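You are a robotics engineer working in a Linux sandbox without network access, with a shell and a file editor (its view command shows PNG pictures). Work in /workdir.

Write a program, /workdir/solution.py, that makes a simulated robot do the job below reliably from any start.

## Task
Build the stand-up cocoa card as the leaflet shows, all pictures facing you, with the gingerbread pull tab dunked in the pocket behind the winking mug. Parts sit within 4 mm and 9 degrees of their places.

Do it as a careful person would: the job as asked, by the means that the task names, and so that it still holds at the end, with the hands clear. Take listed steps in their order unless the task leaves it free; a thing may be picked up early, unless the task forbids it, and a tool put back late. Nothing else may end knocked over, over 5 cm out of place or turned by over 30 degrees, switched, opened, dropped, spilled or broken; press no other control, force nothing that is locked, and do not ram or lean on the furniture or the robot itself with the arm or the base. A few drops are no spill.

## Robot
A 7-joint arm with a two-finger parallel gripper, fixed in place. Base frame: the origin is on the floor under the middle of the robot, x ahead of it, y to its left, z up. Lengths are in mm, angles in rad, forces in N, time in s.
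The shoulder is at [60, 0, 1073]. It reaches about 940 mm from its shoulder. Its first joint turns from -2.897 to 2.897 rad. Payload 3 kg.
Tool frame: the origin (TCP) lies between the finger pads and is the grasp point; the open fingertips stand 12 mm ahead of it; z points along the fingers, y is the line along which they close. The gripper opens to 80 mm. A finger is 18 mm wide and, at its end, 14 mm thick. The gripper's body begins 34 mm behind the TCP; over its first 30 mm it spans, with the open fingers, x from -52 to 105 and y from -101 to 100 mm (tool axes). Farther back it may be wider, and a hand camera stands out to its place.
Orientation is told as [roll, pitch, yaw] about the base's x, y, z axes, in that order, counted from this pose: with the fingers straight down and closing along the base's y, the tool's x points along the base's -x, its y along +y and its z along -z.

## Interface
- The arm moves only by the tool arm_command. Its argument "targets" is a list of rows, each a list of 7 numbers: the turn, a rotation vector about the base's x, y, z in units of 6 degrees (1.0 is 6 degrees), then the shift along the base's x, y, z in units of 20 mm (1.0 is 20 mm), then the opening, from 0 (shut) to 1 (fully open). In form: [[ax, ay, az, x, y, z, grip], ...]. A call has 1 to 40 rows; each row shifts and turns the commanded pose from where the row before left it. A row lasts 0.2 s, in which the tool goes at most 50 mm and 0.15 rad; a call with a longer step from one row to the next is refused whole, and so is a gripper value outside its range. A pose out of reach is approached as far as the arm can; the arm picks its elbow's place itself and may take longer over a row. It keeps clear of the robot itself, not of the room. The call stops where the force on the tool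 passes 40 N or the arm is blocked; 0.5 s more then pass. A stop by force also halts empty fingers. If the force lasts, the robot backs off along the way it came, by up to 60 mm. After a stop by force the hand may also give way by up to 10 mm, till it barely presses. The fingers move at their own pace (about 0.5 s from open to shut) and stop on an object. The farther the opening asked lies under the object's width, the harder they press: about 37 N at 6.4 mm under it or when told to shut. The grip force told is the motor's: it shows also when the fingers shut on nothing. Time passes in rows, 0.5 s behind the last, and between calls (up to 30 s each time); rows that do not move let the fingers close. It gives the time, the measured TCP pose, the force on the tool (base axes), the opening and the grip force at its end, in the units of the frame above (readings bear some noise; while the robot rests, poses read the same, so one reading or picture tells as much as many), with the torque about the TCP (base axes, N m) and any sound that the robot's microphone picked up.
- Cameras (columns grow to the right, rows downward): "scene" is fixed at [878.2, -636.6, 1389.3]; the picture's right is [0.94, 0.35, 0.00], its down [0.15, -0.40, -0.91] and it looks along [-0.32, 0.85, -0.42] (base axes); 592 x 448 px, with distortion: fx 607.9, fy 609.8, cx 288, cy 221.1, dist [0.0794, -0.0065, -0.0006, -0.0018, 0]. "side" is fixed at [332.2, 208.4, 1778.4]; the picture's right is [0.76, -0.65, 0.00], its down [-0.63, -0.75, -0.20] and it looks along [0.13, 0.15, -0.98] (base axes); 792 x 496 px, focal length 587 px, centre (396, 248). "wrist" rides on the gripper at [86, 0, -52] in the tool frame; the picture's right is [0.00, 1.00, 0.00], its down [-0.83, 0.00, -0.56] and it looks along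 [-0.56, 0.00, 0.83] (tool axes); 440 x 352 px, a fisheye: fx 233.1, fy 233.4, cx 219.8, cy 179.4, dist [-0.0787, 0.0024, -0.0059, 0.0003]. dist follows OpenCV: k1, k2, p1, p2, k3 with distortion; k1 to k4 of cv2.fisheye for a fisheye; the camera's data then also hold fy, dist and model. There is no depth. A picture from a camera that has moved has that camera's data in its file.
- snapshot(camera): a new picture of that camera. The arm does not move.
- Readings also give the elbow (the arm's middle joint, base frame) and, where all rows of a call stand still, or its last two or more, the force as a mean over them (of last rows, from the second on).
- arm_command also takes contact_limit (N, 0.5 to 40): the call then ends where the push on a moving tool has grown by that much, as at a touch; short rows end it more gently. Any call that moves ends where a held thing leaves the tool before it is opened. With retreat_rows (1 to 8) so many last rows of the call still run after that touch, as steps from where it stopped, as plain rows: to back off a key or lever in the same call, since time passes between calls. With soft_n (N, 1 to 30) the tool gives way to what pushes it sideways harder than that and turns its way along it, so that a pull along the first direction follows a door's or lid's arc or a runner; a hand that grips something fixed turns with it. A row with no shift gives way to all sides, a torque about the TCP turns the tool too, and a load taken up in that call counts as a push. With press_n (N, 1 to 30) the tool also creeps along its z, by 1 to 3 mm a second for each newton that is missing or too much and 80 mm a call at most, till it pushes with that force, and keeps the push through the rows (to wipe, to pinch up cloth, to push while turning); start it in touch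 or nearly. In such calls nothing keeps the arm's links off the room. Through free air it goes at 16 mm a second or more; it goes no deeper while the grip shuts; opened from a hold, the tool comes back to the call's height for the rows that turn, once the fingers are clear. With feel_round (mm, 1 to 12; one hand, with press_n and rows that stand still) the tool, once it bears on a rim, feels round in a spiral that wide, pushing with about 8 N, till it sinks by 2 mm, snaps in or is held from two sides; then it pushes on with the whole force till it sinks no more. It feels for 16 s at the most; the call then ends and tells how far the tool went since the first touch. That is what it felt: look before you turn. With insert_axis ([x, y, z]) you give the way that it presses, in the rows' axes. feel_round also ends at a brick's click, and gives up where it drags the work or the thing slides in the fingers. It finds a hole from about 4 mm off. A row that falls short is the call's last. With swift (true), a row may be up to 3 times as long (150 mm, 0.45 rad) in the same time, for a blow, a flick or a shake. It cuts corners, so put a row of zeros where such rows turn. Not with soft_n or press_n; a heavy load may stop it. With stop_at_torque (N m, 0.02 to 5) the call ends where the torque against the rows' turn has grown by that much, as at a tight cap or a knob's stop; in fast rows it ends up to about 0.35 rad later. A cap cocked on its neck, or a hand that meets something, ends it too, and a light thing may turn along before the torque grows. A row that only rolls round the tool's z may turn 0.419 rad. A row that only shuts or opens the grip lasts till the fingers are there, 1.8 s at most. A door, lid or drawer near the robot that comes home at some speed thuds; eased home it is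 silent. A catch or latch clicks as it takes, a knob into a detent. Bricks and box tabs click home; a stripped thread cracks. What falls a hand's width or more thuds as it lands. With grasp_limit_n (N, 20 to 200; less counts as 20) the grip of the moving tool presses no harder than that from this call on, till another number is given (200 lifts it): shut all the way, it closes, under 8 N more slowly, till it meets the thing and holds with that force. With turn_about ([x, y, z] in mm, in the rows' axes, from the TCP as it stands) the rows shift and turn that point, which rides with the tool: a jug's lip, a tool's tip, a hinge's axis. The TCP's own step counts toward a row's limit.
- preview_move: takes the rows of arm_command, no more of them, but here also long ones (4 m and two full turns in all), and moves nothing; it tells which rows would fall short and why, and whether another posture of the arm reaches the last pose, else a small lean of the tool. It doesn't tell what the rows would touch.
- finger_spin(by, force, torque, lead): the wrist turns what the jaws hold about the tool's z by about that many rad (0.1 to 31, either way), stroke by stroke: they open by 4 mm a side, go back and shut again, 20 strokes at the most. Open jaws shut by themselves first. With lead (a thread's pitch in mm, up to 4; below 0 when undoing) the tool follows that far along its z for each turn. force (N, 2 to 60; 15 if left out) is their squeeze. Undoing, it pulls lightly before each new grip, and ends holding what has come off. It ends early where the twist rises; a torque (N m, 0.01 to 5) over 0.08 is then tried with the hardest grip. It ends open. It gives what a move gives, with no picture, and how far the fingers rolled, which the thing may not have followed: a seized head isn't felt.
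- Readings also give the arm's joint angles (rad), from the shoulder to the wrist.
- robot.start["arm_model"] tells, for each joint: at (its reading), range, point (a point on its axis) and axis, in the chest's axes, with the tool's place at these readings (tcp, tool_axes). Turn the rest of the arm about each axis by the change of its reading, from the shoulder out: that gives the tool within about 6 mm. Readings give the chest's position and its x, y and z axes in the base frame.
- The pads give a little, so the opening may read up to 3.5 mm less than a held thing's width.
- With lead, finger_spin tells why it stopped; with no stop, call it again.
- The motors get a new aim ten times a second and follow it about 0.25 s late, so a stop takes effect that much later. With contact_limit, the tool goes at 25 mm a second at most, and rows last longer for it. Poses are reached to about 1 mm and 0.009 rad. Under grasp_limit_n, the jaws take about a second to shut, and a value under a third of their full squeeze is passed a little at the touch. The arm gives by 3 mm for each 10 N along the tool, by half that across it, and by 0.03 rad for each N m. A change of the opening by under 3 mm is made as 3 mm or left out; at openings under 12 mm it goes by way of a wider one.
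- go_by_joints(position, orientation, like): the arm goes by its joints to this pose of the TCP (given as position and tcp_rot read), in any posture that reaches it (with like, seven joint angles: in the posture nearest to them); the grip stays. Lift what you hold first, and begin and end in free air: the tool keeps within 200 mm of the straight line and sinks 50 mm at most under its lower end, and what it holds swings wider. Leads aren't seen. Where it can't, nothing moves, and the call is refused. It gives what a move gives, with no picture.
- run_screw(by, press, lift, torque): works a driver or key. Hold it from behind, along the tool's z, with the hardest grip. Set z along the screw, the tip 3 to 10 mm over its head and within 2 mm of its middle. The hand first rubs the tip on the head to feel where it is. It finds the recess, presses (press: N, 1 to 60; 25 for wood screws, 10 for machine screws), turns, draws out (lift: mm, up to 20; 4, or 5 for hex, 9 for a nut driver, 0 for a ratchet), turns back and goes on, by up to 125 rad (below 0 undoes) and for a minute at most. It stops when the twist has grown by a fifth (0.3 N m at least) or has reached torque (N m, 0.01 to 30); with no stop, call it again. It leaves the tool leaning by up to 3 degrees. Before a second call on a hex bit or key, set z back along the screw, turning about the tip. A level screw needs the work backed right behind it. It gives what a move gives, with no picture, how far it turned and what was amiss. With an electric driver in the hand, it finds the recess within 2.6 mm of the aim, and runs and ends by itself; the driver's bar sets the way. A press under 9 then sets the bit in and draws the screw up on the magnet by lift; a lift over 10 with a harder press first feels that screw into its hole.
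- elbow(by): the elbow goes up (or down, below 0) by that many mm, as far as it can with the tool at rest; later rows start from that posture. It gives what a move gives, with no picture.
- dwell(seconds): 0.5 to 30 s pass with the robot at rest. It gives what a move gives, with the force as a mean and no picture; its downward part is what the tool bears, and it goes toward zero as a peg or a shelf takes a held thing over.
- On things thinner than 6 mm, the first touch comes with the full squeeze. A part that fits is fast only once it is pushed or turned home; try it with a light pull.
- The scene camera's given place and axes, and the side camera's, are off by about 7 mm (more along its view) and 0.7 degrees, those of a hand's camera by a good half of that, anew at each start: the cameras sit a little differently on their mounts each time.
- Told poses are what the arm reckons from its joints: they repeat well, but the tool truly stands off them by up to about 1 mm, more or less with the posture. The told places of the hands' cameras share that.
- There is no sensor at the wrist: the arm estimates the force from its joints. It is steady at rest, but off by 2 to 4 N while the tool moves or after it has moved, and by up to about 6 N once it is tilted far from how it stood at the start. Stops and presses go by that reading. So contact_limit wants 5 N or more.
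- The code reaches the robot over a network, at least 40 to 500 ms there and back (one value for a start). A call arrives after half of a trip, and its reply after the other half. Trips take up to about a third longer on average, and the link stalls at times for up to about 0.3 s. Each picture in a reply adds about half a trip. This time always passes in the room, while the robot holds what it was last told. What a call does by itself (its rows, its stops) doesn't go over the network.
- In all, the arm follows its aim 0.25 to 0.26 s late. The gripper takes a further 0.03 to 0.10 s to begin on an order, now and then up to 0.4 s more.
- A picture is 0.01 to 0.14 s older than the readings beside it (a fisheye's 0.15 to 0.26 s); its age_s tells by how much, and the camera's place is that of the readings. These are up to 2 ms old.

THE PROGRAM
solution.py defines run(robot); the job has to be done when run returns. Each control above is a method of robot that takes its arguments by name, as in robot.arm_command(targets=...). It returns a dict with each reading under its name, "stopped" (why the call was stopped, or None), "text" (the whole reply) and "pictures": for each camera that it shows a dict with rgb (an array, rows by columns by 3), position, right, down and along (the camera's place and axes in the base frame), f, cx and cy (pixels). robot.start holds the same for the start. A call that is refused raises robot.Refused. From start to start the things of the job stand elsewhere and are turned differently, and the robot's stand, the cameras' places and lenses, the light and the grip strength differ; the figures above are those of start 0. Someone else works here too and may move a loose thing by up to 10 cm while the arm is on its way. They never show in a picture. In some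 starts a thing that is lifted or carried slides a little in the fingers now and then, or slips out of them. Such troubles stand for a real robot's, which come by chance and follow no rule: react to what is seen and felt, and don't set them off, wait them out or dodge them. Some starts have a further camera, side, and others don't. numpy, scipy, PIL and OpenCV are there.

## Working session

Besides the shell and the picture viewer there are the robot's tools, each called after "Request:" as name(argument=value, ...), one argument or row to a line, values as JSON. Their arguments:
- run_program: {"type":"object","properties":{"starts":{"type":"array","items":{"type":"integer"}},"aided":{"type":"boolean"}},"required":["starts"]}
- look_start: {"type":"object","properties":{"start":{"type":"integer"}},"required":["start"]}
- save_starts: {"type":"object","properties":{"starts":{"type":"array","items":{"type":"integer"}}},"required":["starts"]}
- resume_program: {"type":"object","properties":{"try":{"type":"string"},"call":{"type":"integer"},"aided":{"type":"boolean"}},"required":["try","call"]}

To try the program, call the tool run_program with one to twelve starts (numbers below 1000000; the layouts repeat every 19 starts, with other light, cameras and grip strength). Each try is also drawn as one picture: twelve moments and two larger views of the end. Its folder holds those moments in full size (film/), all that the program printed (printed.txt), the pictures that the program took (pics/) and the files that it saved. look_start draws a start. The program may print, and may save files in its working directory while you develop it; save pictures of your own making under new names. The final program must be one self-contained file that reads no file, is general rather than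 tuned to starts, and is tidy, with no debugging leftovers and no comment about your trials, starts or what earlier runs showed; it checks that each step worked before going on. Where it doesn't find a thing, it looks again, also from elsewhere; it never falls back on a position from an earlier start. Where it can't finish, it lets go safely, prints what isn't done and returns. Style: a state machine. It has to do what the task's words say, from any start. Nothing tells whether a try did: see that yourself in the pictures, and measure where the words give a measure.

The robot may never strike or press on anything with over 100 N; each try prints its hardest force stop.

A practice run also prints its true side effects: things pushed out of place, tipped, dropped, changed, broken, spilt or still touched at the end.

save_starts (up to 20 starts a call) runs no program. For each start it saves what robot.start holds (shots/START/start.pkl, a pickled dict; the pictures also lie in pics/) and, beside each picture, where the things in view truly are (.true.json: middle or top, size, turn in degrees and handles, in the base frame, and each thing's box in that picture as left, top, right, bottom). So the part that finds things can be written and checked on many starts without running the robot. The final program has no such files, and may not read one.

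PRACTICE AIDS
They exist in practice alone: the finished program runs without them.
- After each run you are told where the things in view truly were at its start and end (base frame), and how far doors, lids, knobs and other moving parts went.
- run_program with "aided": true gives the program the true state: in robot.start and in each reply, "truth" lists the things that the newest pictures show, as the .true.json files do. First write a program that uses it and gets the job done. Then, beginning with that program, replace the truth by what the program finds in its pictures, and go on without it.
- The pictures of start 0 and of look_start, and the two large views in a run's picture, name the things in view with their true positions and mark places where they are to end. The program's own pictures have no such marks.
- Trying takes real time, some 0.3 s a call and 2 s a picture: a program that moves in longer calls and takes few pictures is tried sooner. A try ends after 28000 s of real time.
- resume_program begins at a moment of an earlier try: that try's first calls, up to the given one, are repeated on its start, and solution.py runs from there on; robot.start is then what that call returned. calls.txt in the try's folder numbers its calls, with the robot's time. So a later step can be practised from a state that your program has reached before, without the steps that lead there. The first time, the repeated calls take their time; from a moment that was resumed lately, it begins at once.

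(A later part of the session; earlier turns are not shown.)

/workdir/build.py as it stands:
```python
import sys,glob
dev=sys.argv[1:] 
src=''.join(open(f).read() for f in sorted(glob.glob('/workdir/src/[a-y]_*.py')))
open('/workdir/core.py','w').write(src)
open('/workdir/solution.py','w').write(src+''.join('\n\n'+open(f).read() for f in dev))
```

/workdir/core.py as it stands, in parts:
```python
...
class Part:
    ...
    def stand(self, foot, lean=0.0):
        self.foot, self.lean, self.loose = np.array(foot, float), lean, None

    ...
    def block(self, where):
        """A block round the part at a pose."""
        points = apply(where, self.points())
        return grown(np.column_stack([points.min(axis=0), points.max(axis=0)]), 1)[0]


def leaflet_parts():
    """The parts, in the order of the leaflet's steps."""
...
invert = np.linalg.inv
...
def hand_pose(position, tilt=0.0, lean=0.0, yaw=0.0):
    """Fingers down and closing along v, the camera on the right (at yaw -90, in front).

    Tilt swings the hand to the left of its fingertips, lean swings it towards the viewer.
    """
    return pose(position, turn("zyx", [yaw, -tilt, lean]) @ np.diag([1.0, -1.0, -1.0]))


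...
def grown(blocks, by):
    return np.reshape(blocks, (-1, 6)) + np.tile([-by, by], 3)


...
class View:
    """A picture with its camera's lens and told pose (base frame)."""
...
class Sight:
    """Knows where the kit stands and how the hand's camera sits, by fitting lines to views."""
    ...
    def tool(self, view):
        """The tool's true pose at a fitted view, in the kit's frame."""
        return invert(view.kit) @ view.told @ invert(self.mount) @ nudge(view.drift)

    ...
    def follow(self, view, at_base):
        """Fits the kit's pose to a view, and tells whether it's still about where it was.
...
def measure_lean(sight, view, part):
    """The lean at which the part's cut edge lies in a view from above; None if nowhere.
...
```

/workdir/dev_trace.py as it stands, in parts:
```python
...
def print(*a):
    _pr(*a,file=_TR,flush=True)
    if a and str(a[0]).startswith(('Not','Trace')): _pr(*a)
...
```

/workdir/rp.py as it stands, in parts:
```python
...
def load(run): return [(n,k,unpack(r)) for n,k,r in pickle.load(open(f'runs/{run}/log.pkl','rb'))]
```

View /workdir/m.png

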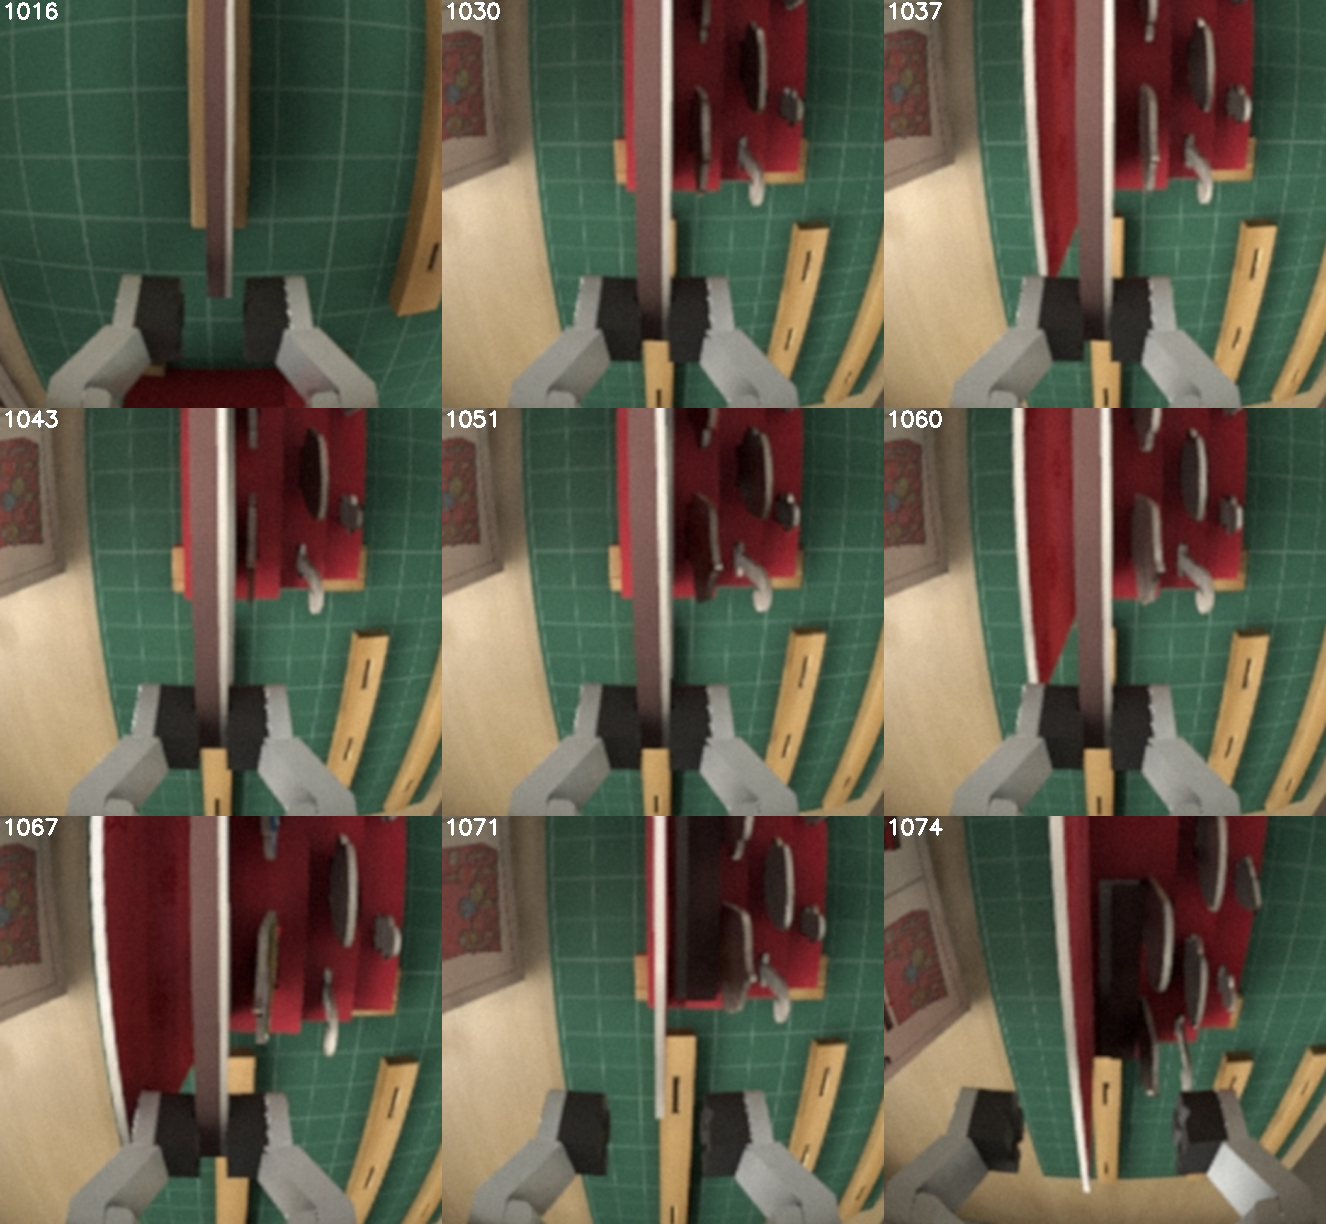

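```bash
cd /workdir && cat src/e_parts.py && for d in runs/048_* runs/051_*; do echo $d; awk '/TOOK banner/{f=1} f' $d/trace.txt | grep -e 'TOOK' -e push -e 'lean backdrop' -e HELD -e '!' | head -12 | sed 's/  */ /g' | cut -c1-130 | tr '\n' '|'; echo; done
```

```text
# --------------------------------------------------------------------------------------------
# Finding and measuring the parts
# --------------------------------------------------------------------------------------------

GRAIN = 0.5     # mm per cell of a picture laid into a part's plane


def elevation(sight, view, plane, us, zs, blocks=()):
    """The view laid into the u-z plane of a pose: colours by (u, z), and which of them show."""
    points = apply(plane, mesh(us, [0], zs)[:, 0])
    seen = sight.visible(view, points.reshape(-1, 3), blocks)
    return sight.colours(view, points), seen.reshape(points.shape[:2])


def likeness(part, picture, seen, zs):
    """For each u of a rack's elevation: how much it looks as if the part stood there, 0 to 1,
    and how sharply both ends of its shoulder show."""
    cells = np.arange(len(picture))

    def at(values, u):
        return np.interp(cells + u / GRAIN, cells, values, left=0, right=0)

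    smooth = np.clip(shares(cv2.GaussianBlur(picture, None, 1 / GRAIN)), (0.15, 0.16), 0.68)
    fits = []
    for colour, u, z in part.spots:
        row = np.searchsorted(zs, z)
        fit = np.exp(-((smooth[:, row] - COLOURS[colour]) ** 2).sum(axis=1) / (2 * 0.08 ** 2))
        fits.append(at(np.where(seen[:, row], fit, 0.5), u))
    band = np.abs(zs - 10) < 7 if part.long else np.abs(zs) < 1.6
    slope = gaussian_filter1d(np.log(picture[:, band].mean(axis=1) + 20), 1 / GRAIN, axis=0, order=1)
    steps = np.linalg.norm(slope, axis=1) * seen[:, band].all(axis=1) / GRAIN
    left, right = at(steps, -part.shoulder), at(steps, part.shoulder)
    print_fit = (np.mean(fits, axis=0) + np.min(fits, axis=0)) / 2
    return print_fit * np.tanh(np.minimum(left, right) / 0.06), left + right


def find_parts(sight, rows, parts):
    """Sets the foot of each part that is found along the rows: (u from, u to, v, z, views)."""
    stands = []
    for left, right, v, z, views in rows:
        us, zs = np.arange(left - 30, right + 30, GRAIN), np.arange(-3, 70, GRAIN)
        nearest = np.argmin([np.abs(us - sight.camera(view)[0, 3]) for view in views], axis=0)
        plane = pose((0, v + parts[0].sheet, z))
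        pictures = [elevation(sight, view, plane, us, zs) for view in views]
        scores, sharpness = np.array([
            np.choose(nearest, [likeness(part, *picture, zs) for picture in pictures])
            for part in parts]).transpose(1, 0, 2)
        best = scores.max(axis=0) * (us > left) * (us < right)
        while best.max() > 0.2:
            off = np.abs(us - us[best.argmax()])
            cells = summit(sharpness, (sharpness * (off <= 3)).argmax(axis=1))
            stands.append((scores[:, off <= 3].max(axis=1), us[0] + cells * GRAIN, v, z,
                           views[nearest[best.argmax()]]))
            best[off < 18] = 0
    for part in parts:
        part.foot = part.portrait = None
    scores = np.reshape([stand[0] for stand in stands], (-1, len(parts)))
    for stand, k in zip(*linear_sum_assignment(scores, maximize=True)):
        _, us, v, z, view = stands[stand]
        if scores[stand, k] > 0.35:
            parts[k].stand((us[k], v, z))
            parts[k].portrait = view
            learn_face(sight, parts[k])


def paleness(sight, view, points):
    """How much points look like the cut edge of card, which is white or, in shade, grey."""
    colours = sight.colours(view, points) + 10
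    return np.log(colours.min(axis=-1) ** 1.3 / colours.max(axis=-1))


def measure_lean(sight, view, part):
    """The lean at which the part's cut edge lies in a view from above; None if nowhere.

    The edge is paler than what lies beyond it; on its other side a face may show, pale or not.
    """
    eye = sight.camera(view)[:3, 3]
    rim = part.rim() + (0, part.sheet, 0)
    outwards = np.cross((0, -1, 0), rim - np.roll(rim, -1, axis=0))
    towards_eye = apply(invert(part.pose), eye) - rim
    rim = rim[((outwards * towards_eye).sum(axis=1) > 0) & (rim[:, 2] > part.height / 2)]
    if part.long:
        rim = rim[rim[:, 0] > 12]   # the rest may be under the banner
    leans = np.arange(-9, 9.1, 0.2)
    poses = [part.pose_at(part.foot, lean) for lean in leans]
    points = np.stack([apply(where, rim) for where in poses])
    eyes = np.array([apply(invert(where), eye) for where in poses])
    back_shows = np.clip(eyes[:, 1:2] * part.height / eyes[:, 2:] / 2, -1, 1)
    seen = sight.visible(view, points.reshape(-1, 3)).reshape(points.shape[:2])
    front, edge, back = (paleness(sight, view, points + (0, v, 0)) for v in (-2.3, 0, 2.3))
    beyond = (front * (1 + back_shows) + back * (1 - back_shows)) / 2
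    ridge = ((edge - beyond) * seen).sum(axis=1) / max(seen.sum(axis=1).max(), 1)
    ridge = gaussian_filter1d(ridge, 120 / part.height)
    if ridge.max() < 0.15:
        return None
    return leans[0] + 0.2 * summit(ridge, ridge.argmax())


def face_plane(part):
    return part.pose @ pose((0, part.sheet, 0))


def face_grid(part, margin=0):
    low, high = part.bounds
    return (np.arange(low[0] - margin, high[0] + margin + GRAIN / 2, GRAIN),
            np.arange(-margin, high[1] + 2 + margin + GRAIN / 2, GRAIN))


def learn_face(sight, part):
    us, zs = face_grid(part)
    picture, seen = elevation(sight, part.portrait, face_plane(part), us, zs)
    part.face = picture, seen & (part.covers(mesh(us, zs)) | part.covers(mesh(us, zs - 1.5)))


def match_face(sight, view, part, blocks, margin=14):
    """How far (u, z) the part's print lies off where it's thought to be, and how well it matches."""
    template, mask = part.face
    picture, seen = elevation(sight, view, face_plane(part), *face_grid(part, margin), blocks)
    edge = int(margin / GRAIN)
    mask = mask & seen[edge:edge + len(mask), edge:edge + mask.shape[1]]
    if mask.sum() * GRAIN ** 2 < 100:
        return np.zeros(2), 0.0
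    softened = (cv2.GaussianBlur(np.sqrt(item), None, 0.6 / GRAIN) for item in (picture, template))
    scores = np.nan_to_num(cv2.matchTemplate(*softened, cv2.TM_CCOEFF_NORMED, mask=mask.astype(np.uint8)),
                           posinf=0, neginf=0)
    if part.long and not part.rides:
        scores *= np.arange(len(scores))[:, None] == edge   # its two tabs leave it no play to the side
    i, j = np.unravel_index(scores.argmax(), scores.shape)
    tint = np.median(shares(picture[i:i + len(mask), j:j + mask.shape[1]][mask]) - shares(template[mask]), axis=0)
    offset = np.array([summit(scores[:, j], i), summit(scores[i], j)]) * GRAIN - margin
    return offset, scores[i, j] * (np.linalg.norm(tint) < 0.08)


runs/048_start110
TOOK banner [-43.9 0. 17.8] tilt 6 4.0 6.0 w 6.4 28.8| #438 t668 [0.77 0.92] [-96.9 31.7 160.5] HELD true-est [2.2 0.3 0.7] yaw 0 tilt 6| lean backdrop 6.0| push left 12.6 at [ -0.5 -12. ]| push left -0.1 at [-0.1 -5. ]| #447 t682 [0.79 0.96] [-96. 42.4 133.3] HELD true-est [ 2.2 -0.3 0.1] yaw 0 tilt 5| lean backdrop 0.0| lean backdrop -0.2| lean backdrop -0.2|
runs/048_start111
TOOK banner [-0.7 0. 19.2] tilt 0 0.0 0.0 w 6.3 28.0| #457 t707 [0.77 0.85] [-53.3 32.1 162. ] HELD true-est [0. 0.4 1.3] yaw 0 tilt 0| lean backdrop 5.9| push left 12.4 at [ 0.8 -11.2]| push left -0.4 at [ 0.2 -6.2]| #464 t719 [0.82 0.95] [-53.4 43.5 135.5] HELD true-est [0.8 0.4 0.8] yaw 0 tilt 0| lean backdrop 0.4| lean backdrop 0.1| lean backdrop 0.1|
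runs/048_start112
TOOK banner [-44.2 0. 18.5] tilt 6 2.0 0.0 w 6.4 31.2| #447 t761 [0.77 0.81] [-95.8 32.7 162.4] HELD true-est [1.5 0.4 0.1] yaw 0 tilt 1| lean backdrop 5.3| push left 8.7 at [ 0.4 -10.8]| push left 0.5 at [ 0.3 -4.6]| #454 t773 [0.8 0.92] [-95.8 43.4 134.4] HELD true-est [1.4 0.4 1.1] yaw 0 tilt 1| lean backdrop 0.0| lean backdrop -0.2| lean backdrop -0.3|
runs/048_start113
TOOK banner [ 0.2 0. 19.5] tilt 0 0.0 0.0 w 6.5 25.8| #588 t946 [0.83 0.78] [-51.2 31.7 162.9] HELD true-est [-0.5 0.3 1.7] yaw 0 tilt 0| lean backdrop 6.0| push left 12.9 STOP at [ -0.2 -11.4]| push left 0.3 at [-0.8 -6.3]| #595 t958 [0.8 0.46] [-52.5 44.6 135.5] HELD true-est [-0. 0.7 1. ] yaw 0 tilt 0| lean backdrop -1.1| lean backdrop 6.1| lean backdrop 6.1| lean backdrop 6.1| lean backdrop 6.1| lean backdrop -0.2|
runs/048_start114
TOOK banner [-0.6 0. 19.5] tilt 0 0.0 0.0 w 6.4 30.0| #761 t1288 [0.81 0.74] [-53.4 33.2 162.6] HELD true-est [3. 0.7 0.3] yaw 0 tilt 0| lean backdrop 5.9| push left 12.5 STOP at [ -0. -11.2]| push left -0.6 at [-0.4 -7.7]| #770 t1301 [0.84 0.81] [-52.1 43.7 134.5] HELD true-est [2.5 0.1 0.5] yaw 0 tilt 0| lean backdrop 0.3| lean backdrop -0.1| lean backdrop -0.0|
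runs/048_start115
TOOK banner [-44.5 0. 18.4] tilt 6 2.0 0.0 w 6.4 21.0| #440 t680 [0.76 0.81] [-98.1 32.6 160.8] HELD true-est [0.5 0.1 1.3] yaw 0 tilt 1| lean backdrop 5.9| push left 8.8 at [ -0.2 -11.5]| push left 0.2 at [-0.1 -5.5]| #449 t694 [0.8 0.87] [-96.2 43.4 134.4] HELD true-est [0.8 0.1 1.2] yaw 0 tilt 0| lean backdrop 0.0| lean backdrop -0.4| lean backdrop -0.4|
runs/048_start116
TOOK banner [ 0.6 0. 18.1] tilt 6 0.0 0.0 w 6.5 16.6| #697 t1246 [0.77 0.68] [-51.5 32.8 161.6] HELD true-est [ 2.3 0.1 -1.9] yaw 0 tilt 0| lean backdrop 5.9| push left 15.6 STOP at [ -0.7 -12.1]| push left 2.6 STOP at [ 0.2 -5.1]| #706 t1262 [0.83 0.9 ] [-51. 43.2 136.4] HELD true-est [ 1.7 -0.5 -1.8] yaw -1 tilt 1| lean backdrop 1.3| lean backdrop -0.1| lean backdrop 0.2| lean backdrop 0.4| lean backdrop 0.3|
runs/048_start117
TOOK banner [-43.6 0. 19.3] tilt 24 3.0 0.0 w 6.5 23.4| #508 t918 [0.78 0.8 ] [-96.3 32.6 163.9] HELD true-est [ 2.8 -0.2 1. ] yaw -5 tilt 1| lean backdrop 5.9| push left 12.6 STOP at [ -0.2 -11.3]| push left 0.5 at [ 1.1 -5.8]| #516 t933 [0.77 0.92] [-96.5 43.2 135.2] HELD true-est [3.3 0.1 1.2] yaw -4 tilt 0| lean backdrop 0.0| lean backdrop -0.2| lean backdrop -0.2|
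runs/048_start118
TOOK banner [-0.3 0. 17.8] tilt 6 1.0 0.0 w 6.4 27.7| #444 t702 [0.78 0.68] [-51.9 33.4 161.5] HELD true-est [ 2. -0.6 1.1] yaw 0 tilt 0| lean backdrop 6.0| push left 14.0 STOP at [ -0.2 -11.5]| push left -0.3 at [-0. -5.2]| #451 t714 [0.83 0.78] [-51.9 43.9 133.2] HELD true-est [2. 0.4 1.4] yaw 0 tilt 0| lean backdrop 0.6| lean backdrop 0.2| lean backdrop 0.1|
runs/048_start119
TOOK banner [-0. 0. 18.9] tilt 0 0.0 0.0 w 6.2 39.0| #442 t752 [0.82 0.83] [-52.7 32.1 160.4] HELD true-est [ 0.1 -0.5 0.2] yaw 0 tilt 0| lean backdrop 5.9| push left 13.1 STOP at [ 0.1 -11.3]| push left 0.9 at [ 1.8 -5.7]| #450 t767 [0.85 0.9 ] [-51.5 44. 136.5] HELD true-est [-0.2 -0.1 -0.9] yaw 0 tilt 0| lean backdrop -0.4| lean backdrop 1.8| lean backdrop 1.7|
runs/051_start121
TOOK banner [-0.5 0. 18.4] tilt 6 1.0 0.0 w 6.5 20.3| #480 t883 [0.76 0.63] [-53.1 33.5 161.7] HELD true-est [ 1.7 -0.2 -0.3] yaw 0 tilt 0| lean backdrop 5.7| push left 13.3 STOP at [ -0.2 -11.8]| push left 0.4 at [ 0.7 -6.9]| #491 t903 [0.82 0.74] [-52.2 43.6 134.6] HELD true-est [ 1.9 0.4 -0.2] yaw 0 tilt 0| lean backdrop 0.0| lean backdrop -0.1| lean backdrop -0.1|
```

```bash
cd /workdir && cat src/d_view.py
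```

```text
# --------------------------------------------------------------------------------------------
# Pictures
# --------------------------------------------------------------------------------------------

class View:
    """A picture with its camera's lens and told pose (base frame)."""

    def __init__(self, picture, opening=None):
        self.rgb = np.asarray(picture["rgb"], np.float32)
        axes = np.column_stack([picture["right"], picture["down"], picture["along"]])
        self.told = pose(picture["position"], Rotation.from_matrix(axes).as_matrix())
        self.focus = np.array([picture["f"], picture.get("fy", picture["f"])])
        self.centre = np.array([picture["cx"], picture["cy"]])
        self.dist = picture.get("dist", np.zeros(5))
        self.fisheye = picture.get("model") == "fisheye"
        self.opening = opening      # of the fingers, for a picture of the hand's camera
        self.drift = np.zeros(6)    # how the tool truly stood off its told pose
        self.kit = None             # the kit's pose as this picture shows it
        self.screens = np.zeros((0, 6))     # blocks round the parts that were in the way

    def pixels(self, points):
        """Where points, given in the camera's frame, show."""
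        k, flat = self.dist, points[..., :2]
        if self.fisheye:
            radius = np.linalg.norm(flat, axis=-1, keepdims=True) + 1e-9
            angle = np.minimum(np.arctan2(radius, points[..., 2:]), 1.3)
            flat = flat / radius * angle * np.polyval([k[3], k[2], k[1], k[0], 1], angle ** 2)
        else:
            flat = np.clip(flat / np.maximum(points[..., 2:], 1e-3), -1.5, 1.5)
            square = (flat ** 2).sum(axis=-1, keepdims=True)
            skew = np.array([k[3], k[2]])
            flat = (flat * (np.polyval([k[4], k[1], k[0], 1], square) + 2 * (flat @ skew)[..., None])
                    + skew * square)
        return flat * self.focus + self.centre

    def shows(self, pixels):
        inside = ((pixels > 4) & (pixels < np.array(self.rgb.shape[1::-1]) - 5)).all(axis=-1)
        if self.fisheye:
            inside &= np.linalg.norm((pixels - self.centre) / self.focus, axis=-1) < 0.87
        return inside

    def colours(self, pixels):
        """The colours at a two-dimensional array of pixels."""
        return cv2.remap(self.rgb, pixels.astype(np.float32), None, cv2.INTER_LINEAR,
                         borderMode=cv2.BORDER_REPLICATE)


def shares(rgb):
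    """The shares of red and of green in colours."""
    return (rgb[..., :2] + 1) / (rgb.sum(axis=-1, keepdims=True) + 3)


def board_stencil(yaw, cell):
    """What a plan of the turned kit should show: (green, red) weights about its origin."""
    span = np.arange(-470, 470 + cell / 2, cell)
    spots = mesh(span, span) @ turn("z", yaw)[:2, :2]

    def within(blocks, by=0.0):
        return np.any([((spots > block[0:4:2]) & (spots < block[1:4:2])).all(axis=-1)
                       for block in grown(blocks, by)], axis=0)

    board = within(BOARD)
    green = 1.0 * (board & ~within(FIXTURES, 8)) - within(FIXTURES) - (within(BOARD, 30) & ~board)
    red = 2.0 * within(TIERS) - 0.5 * (within(TIERS, 25) & ~within(TIERS))
    return np.dstack([green, red]).astype(np.float32)


def search_board(views, cameras, middle, spread, heights, yaws, cell):
    """Matches the kit's plan to the views laid flat. Gives the kit's pose and a score up to 1."""
    span = np.arange(-470 - spread, 470 + spread + cell / 2, cell)
    stencils = [board_stencil(yaw, cell) for yaw in yaws]
    best_score, best = -np.inf, None
    for height in heights:
        ground = mesh(middle[0] + span, middle[1] + span, [height])[:, :, 0]
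        plan, count = np.zeros(ground.shape[:2] + (2,), np.float32), 0
        for view, camera in zip(views, cameras):
            pixels = view.pixels(apply(invert(camera), ground))
            seen = view.shows(pixels)
            if view.fisheye:
                seen &= pixels[..., 1] < view.centre[1] + 0.2 * view.focus[1]
            red, green = np.moveaxis(shares(view.colours(pixels)), -1, 0)
            plan += seen[..., None] * np.clip(np.dstack([green - red - 0.03, red - 0.53]) / 0.03, -1, 1)
            count = count + seen
        plan /= np.sqrt(np.maximum(count, 1), dtype=np.float32)[..., None]
        for yaw, stencil in zip(yaws, stencils):
            scores = cv2.matchTemplate(plan, stencil, cv2.TM_CCORR) / np.abs(stencil).sum()
            cell_index = np.unravel_index(scores.argmax(), scores.shape)
            place = np.asarray(middle[:2]) - spread + np.array(cell_index) * cell
            faces_robot = place @ turn("z", yaw)[:2, 1] > 0
            if faces_robot and scores.max() > best_score:
                best_score, best = scores.max(), pose([*place, height], turn("z", yaw))
    return best, best_score


STEP, RIDGE, DARK = range(3)    # a change of colour, a pale line, the outline of a dark patch


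def line_points(lines, spacing):
    """Points along (start, end, kind) lines, with the line's direction and kind at each."""
    points, directions, kinds = [], [], []
    for start, end, kind in lines:
        way = np.subtract(end, start)
        count = max(int(np.linalg.norm(way) / spacing), 3)
        points.append(np.linspace(start, end, count + 2)[1:-1])
        directions.append(np.tile(way / np.linalg.norm(way), (count, 1)))
        kinds += [kind] * count
    return np.vstack(points), np.vstack(directions), np.array(kinds)


def top_edges(block, kind):
    """The right, front, left and back edge of a block's top."""
    left, right, front, back, _, top = block
    corners = [(right, back, top), (right, front, top), (left, front, top), (left, back, top)]
    return [(start, end, kind) for start, end in zip(corners, corners[1:] + corners[:1])]


def board_lines():
    """The board's ruling, and the top edges of the board and of its racks."""
    lines = [((u, -190, 0), (u, 110, 0), RIDGE) for u in range(-375, 376, 25)]
    lines += [((-375, v, 0), (375, v, 0), RIDGE) for v in range(-190, 111, 25)]
    for block in [BOARD, BANNER_STAND] + CARD_RACKS:
        lines += top_edges(block, STEP)
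    return line_points(lines, 4.5)


def base_lines():
    """The edges of the base's steps and slots."""
    lines = top_edges(TIERS[-1], STEP)
    for block in TIERS[:-1]:
        lines += top_edges(block, STEP)[:3]
    for u, v, z, half in SLOTS:
        lines += top_edges((u - half - 0.5, u + half + 0.5, v - 1.5, v + 1.5, 0, z - 0.5), DARK)[:3]
    return line_points(lines, 3)


def pad_lines(opening):
    """The tips and backs of the black finger pads in the tool's frame."""
    lines = []
    for side in (1, -1):
        for edge in (((1.5, 9.4), (8, 9.4)), ((9, 8), (9, -5))):
            ends = [(8.2, side * (opening / 2 + y), z) for y, z in edge]
            lines.append((*ends[::side], DARK))
    return line_points(lines, 0.8)


def find_lines(view, points, directions, kinds, reach):
    """Looks up to reach pixels across lines (camera's frame) for where they truly show.

    Gives which were found, their pixels, and the direction across them.
    """
    pixels = view.pixels(points)
    along = view.pixels(points + directions / 2) - pixels
    along /= np.linalg.norm(along, axis=1, keepdims=True) + 1e-9
    across = along @ np.array([[0.0, 1.0], [-1.0, 0.0]])
    offsets = np.arange(-reach - 4, reach + 4.1, 0.5)
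    spots = pixels[:, None] + across[:, None] * offsets[:, None]
    profile = np.mean([view.colours(spots + along[:, None] * k) for k in (-1.5, 0, 1.5)], axis=0)
    grey = profile.mean(axis=2)
    slope = gaussian_filter1d(profile, 1.6, axis=1, order=1)
    strength = np.choose(kinds[:, None], [
        2 * np.linalg.norm(slope, axis=2),
        -24 * gaussian_filter1d(grey, 2.2, axis=1, order=2, mode="nearest", truncate=6),
        -4 * slope.mean(axis=2) * (np.roll(grey, -4, axis=1) < 1.6 * grey.min(axis=1, keepdims=True) + 25)])
    best = np.where(np.abs(offsets) <= reach, strength, -np.inf).argmax(axis=1)
    offset = offsets[0] + 0.5 * summit(strength, best)
    found = (strength[np.arange(len(best)), best] > 5) & (np.abs(offset) <= reach)
    found &= (kinds != RIDGE) | (profile[..., 1] > 1.05 * profile[..., 0]).all(axis=1)
    return found, (pixels + across * offset[:, None])[found], across[found]


# How far a fit may expect each thing to be off, in mm and mrad: the tool at each view (six
# numbers), the camera on its mount (six), and the kit (u, v, z, turn).
TOOL_DOUBT, SURE = [0.6] * 3 + [1.5] * 3, [0] * 6
CALIBRATING = TOOL_DOUBT + [4, 4, 8, 8, 8, 8] + [50, 50, 50, 50]
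FINDING_AGAIN = TOOL_DOUBT + SURE + [50, 50, 5, 50]
FOLLOWING_BOARD = TOOL_DOUBT + SURE + [3, 3, 0, 8]
FOLLOWING_BASE = SURE + SURE + [1, 1, 0, 5]


class Sight:
    """Knows where the kit stands and how the hand's camera sits, by fitting lines to views."""

    def __init__(self, mount):
        self.mount = mount              # the camera's told pose in the tool's frame
        self.mount_error = np.zeros(6)
        self.kit = None                 # the kit's pose in the base frame
        self.board, self.base = board_lines(), base_lines()
        self.lines = [np.concatenate(pair) for pair in zip(self.board, self.base)]
        self.ends = line_points([edge for block in TIERS + CARD_RACKS + [BANNER_STAND]
                                 for edge in top_edges(block, STEP)[::2]], 3)

    @property
    def eye(self):
        return self.mount @ nudge(self.mount_error)

    def tool(self, view):
        """The tool's true pose at a fitted view, in the kit's frame."""
        return invert(view.kit) @ view.told @ invert(self.mount) @ nudge(view.drift)

    def camera(self, view):
        return self.tool(view) @ self.eye

    def visible(self, view, points, blocks=()):
        """Which points of the kit's frame the view shows, past the hand and these blocks."""
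        camera = self.camera(view)
        seen = view.shows(view.pixels(apply(invert(camera), points)))
        hand = grown(hand_blocks(view.opening)[:-1], 2)
        seen[seen] = ~hidden(apply(invert(self.tool(view)), points[seen]), self.eye[:3, 3], hand)
        seen[seen] = ~hidden(points[seen], camera[:3, 3], grown(blocks, 0))
        return seen

    def colours(self, view, points):
        return view.colours(view.pixels(apply(invert(self.camera(view)), points)))

    def _matches(self, view, lines, reach, with_pads):
        """Lists (points, whether they ride with the tool, pixels found, direction across)."""
        camera = self.camera(view)
        use = np.linalg.norm(lines[0] - camera[:3, 3], axis=1) < max(260, 1.6 * camera[2, 3])
        use[use] = self.visible(view, lines[0][use], np.vstack([grown(FIXTURES, -1), view.screens]))
        sets = [([item[use] for item in lines], False, invert(camera))] if use.any() else []
        if with_pads:
            sets.append((pad_lines(view.opening), True, invert(self.eye)))
        matches = []
        for (points, directions, kinds), rides, to_camera in sets:
            found, pixels, across = find_lines(view, apply(to_camera, points),
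                                               directions @ to_camera[:3, :3].T, kinds, reach)
            matches.append((points[found], rides, pixels, across))
        return matches, use.sum()

    def _misses(self, view, matches, change):
        """Pixels by which the matches are missed after a change of (drift, mount, kit)."""
        eye = self.mount @ nudge(self.mount_error + change[6:12])
        kit = view.kit @ nudge([*change[12:15], 0, 0, change[15]])
        camera = invert(kit) @ view.told @ invert(self.mount) @ nudge(view.drift + change[:6]) @ eye
        return np.concatenate([np.zeros(0)] + [
            ((view.pixels(apply(invert(eye if rides else camera), points)) - pixels) * across).sum(axis=1)
            for points, rides, pixels, across in matches])

    def _fit(self, views, lines, reaches, doubt):
        """Fits what is in doubt. Gives the share of the lines in view found where they belong."""
        free, count = np.flatnonzero(doubt), len(views)
        doubts = np.r_[doubt[:6] * count, doubt[6:]] + 1e-6
        moved = np.zeros(4)
        for reach in reaches:
            matches, expected = zip(*(self._matches(view, lines, reach, any(doubt[6:12])) for view in views))
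            for _ in range(3):
                state = np.r_[np.ravel([view.drift for view in views]), self.mount_error, moved]
                normal, pull = np.diag(doubts ** -2), state / doubts ** 2 * (doubts > 1e-3)
                hits = 0
                for k, view in enumerate(views):
                    misses = self._misses(view, matches[k], np.zeros(16))
                    slopes = np.column_stack([(self._misses(view, matches[k], 0.01 * axis) - misses) / 0.01
                                              for axis in np.eye(16)[free]])
                    weights = (1 + (misses / (0.25 * reach)) ** 2) ** -2
                    own = np.r_[6 * k:6 * k + 6, 6 * count:len(state)][free]
                    normal[np.ix_(own, own)] += slopes.T @ (slopes * weights[:, None])
                    pull[own] += slopes.T @ (weights * misses)
                    hits += (np.abs(misses) < 0.7).sum()
                step = -np.linalg.solve(normal, pull)
                self.mount_error, moved = self.mount_error + step[-10:-4], moved + step[-4:]
                for k, view in enumerate(views):
                    view.drift = view.drift + step[6 * k:6 * k + 6]
                    view.kit = view.kit @ nudge([*step[-4:-1], 0, 0, step[-1]])
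        return hits / max(sum(expected), 1)

    def fit_kit(self, views, reaches, doubt):
        """Fits the kit's pose, and the mount if in doubt, to views. Tells whether they agree."""
        for view in views:
            view.kit = self.kit
        agreement = self._fit(views, self.lines, reaches, doubt)
        self.kit = views[0].kit
        return agreement > 0.5

    def follow(self, view, at_base):
        """Fits the kit's pose to a view, and tells whether it's still about where it was.

        The board slides easily and the base has some play on it, so at the base its own edges count.
        The ruling repeats, so a long slide to the side shows only in the ends of the racks and steps.
        """
        view.kit = self.kit
        if self._fit([view], self.board, (8, 5, 3, 2), FOLLOWING_BOARD) < 0.45:
            return False
        if at_base:
            self._fit([view], self.base, (6, 4, 2), FOLLOWING_BASE)
        matches, expected = self._matches(view, self.ends, 3, False)
        if (np.abs(self._misses(view, matches, np.zeros(16))) < 1.5).sum() < 0.25 * expected - 3:
            return False
        self.kit = view.kit
        return True

    def find_fingers(self, views):
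        """Shifts the mount so that the dark pads lie about where they show."""
        shifts = mesh(np.arange(-11, 12), np.arange(-11, 12), np.arange(-20, 21, 2)).reshape(-1, 3)
        score = -0.0005 * (shifts ** 2).sum(axis=1)
        for view in views:
            points, directions, _ = pad_lines(view.opening)
            for sign in (1, -1):
                beside = apply(invert(self.mount), points + sign * np.cross((1.2, 0, 0), directions))
                grey = view.colours(view.pixels(beside - shifts[:, None])).mean(axis=2)
                score += sign * np.log(grey + 10).mean(axis=1)
        self.mount_error = np.r_[shifts[score.argmax()], 0, 0, 0]
```

```bash
cd /workdir && python3 build.py && cat > t33.py <<'E'
import json,pickle,cv2,numpy as np
from core import *
np.set_printoptions(precision=2,suppress=True,linewidth=200)
kit,mount,me,looks=pickle.load(open('runs/051_start121/cal.pkl','rb'))
S=Sight(mount);S.kit=kit;S.mount_error=me
def view(n,w):
    f='runs/050_start121/pics/%03d_wrist'%n;j=json.load(open(f+'.json'));j['rgb']=cv2.imread(f+'.png')[...,::-1];return View(j,w)
parts=leaflet_parts();N={p.name:p for p in parts}
for p in parts:
    if p.name not in('winking mug','pull tab','banner'): p.stand(p.place)
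bd,ban=N['backdrop'],N['banner'];bd.lean=6
hold=hand_pose((0,0,18.5),6)
def ridge(v,part):
    global gaussian_filter1d
    import core
    got=[];g=core.gaussian_filter1d
    def f(*a,**k): r=g(*a,**k);got.append(r);return r
    core.gaussian_filter1d=f;l=measure_lean(S,v,part);core.gaussian_filter1d=g
    return l,got[-1]
if __name__=='__main__':
  for n,w,lean in ((1007,24,4),(1010,80,6),(1013,80,6),(1016,20,6),(1030,6.4,6),(1037,6.4,6),(1043,6.4,6),(1051,6.4,6),(1060,6.4,6),(1067,6.4,0),(1071,24,0),(1074,40,0)):
    v=view(n,w);bd.lean=lean;blocks=[p.block(p.pose) for p in parts if p.foot is not None]
    here=invert(S.kit)@v.told@invert(mount)
    if w<7: blocks.append(ban.block(here@invert(hold)))
    v.screens=grown(blocks,2)
    ok=S.follow(v,abs(here[0,3])<150 and here[1,3]>-100)
    l,r=ridge(v,bd)
    print(n,ok,(invert(kit)@v.kit)[:2,3],'%.2f'%np.degrees((invert(kit)@v.kit)[1,0]),'tool',S.tool(v)[:3,3],'lean',l and round(l,1),r[::5])
E
python3 t33.py
```

```text
1007 True [-0.54 -1.66] 0.04 tool [ -0.42  35.48 158.81] lean 6.1 [-0.02  0.    0.01  0.02  0.07 -0.08 -0.01  0.   -0.01  0.08 -0.14 -0.6   0.19  0.33  0.23  1.36  0.44  0.01 -0.02]
1010 True [ 1.64 -0.83] 0.12 tool [ -2.83  23.73 157.38] lean 4.0 [-0.01 -0.02 -0.01 -0.    0.02  0.01  0.    0.    0.01  0.01 -0.02 -0.06  0.04  0.17  0.02 -0.41 -0.75 -0.26 -0.02]
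1013 True [1.09 0.03] 0.21 tool [249.63 -38.51 125.88] lean None [ 0.06  0.04  0.02  0.01 -0.   -0.   -0.01 -0.01 -0.01 -0.01 -0.02 -0.01 -0.02 -0.04 -0.07 -0.13 -0.2  -0.31 -0.36]
1016 True [-0.42 -0.92] 0.15 tool [201.92   6.2   63.89] lean None [0. 0. 0. 0. 0. 0. 0. 0. 0. 0. 0. 0. 0. 0. 0. 0. 0. 0. 0.]
1030 True [ 0.16 -1.75] 0.11 tool [-102.31   33.73  162.65] lean 7.4 [ 0.01  0.02  0.07 -0.07 -0.03 -0.02  0.01  0.    0.08  0.03 -0.28 -0.21  0.35  0.09  0.01  0.2   0.52  0.41  0.06]
1037 True [ 0.1  -1.71] 0.09 tool [-102.9    35.18  161.06] lean -6.1 [ 0.02  0.03  0.18  0.45  0.01 -0.86 -0.44  0.    0.01 -0.02 -0.1   0.14  0.11  0.06 -0.09  0.01  0.34  0.07  0.01]
1043 True [ 0.1  -2.02] 0.20 tool [-103.58   33.54  160.15] lean 8.7 [ 0.    0.    0.06  0.   -0.06 -0.02  0.01  0.    0.01  0.07 -0.16 -0.29  0.17  0.16 -0.02 -0.01  0.03  0.42  0.68]
1051 True [ 0.43 -2.07] 0.13 tool [-102.37   31.86  161.  ] lean 9.0 [-0.01 -0.01  0.04  0.03 -0.06 -0.   -0.01  0.01  0.01  0.06 -0.06 -0.35  0.05  0.24 -0.   -0.04  0.02  0.09  0.63]
1060 True [ 0.56 -1.92] 0.15 tool [-102.13   32.21  162.05] lean 7.9 [-0.    0.03  0.16  0.51 -0.   -0.91 -0.37  0.01  0.04  0.01 -0.13  0.05  0.21  0.18 -0.   -0.17  0.1   0.54  0.13]
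1067 True [-1.35 -1.2 ] 0.19 tool [-100.8    42.85  134.01] lean None [0. 0. 0. 0. 0. 0. 0. 0. 0. 0. 0. 0. 0. 0. 0. 0. 0. 0. 0.]
1071 True [-0.35 -1.52] 0.00 tool [-102.25   43.58  159.6 ] lean 0.2 [-0.08 -0.04  0.    0.    0.01  0.05  0.   -0.05 -0.13  0.68  0.4  -0.02  0.05  0.04  0.01 -0.03  0.03  0.38 -0.42]
1074 True [-1.02 -1.45] 0.00 tool [-15.35  35.1  161.74] lean -0.1 [-0.02  0.01 -0.    0.01  0.09 -0.07 -0.02  0.    0.16  0.53 -0.3  -1.12  0.01 -0.12 -0.2   0.13  0.02 -0.01  0.02]
```

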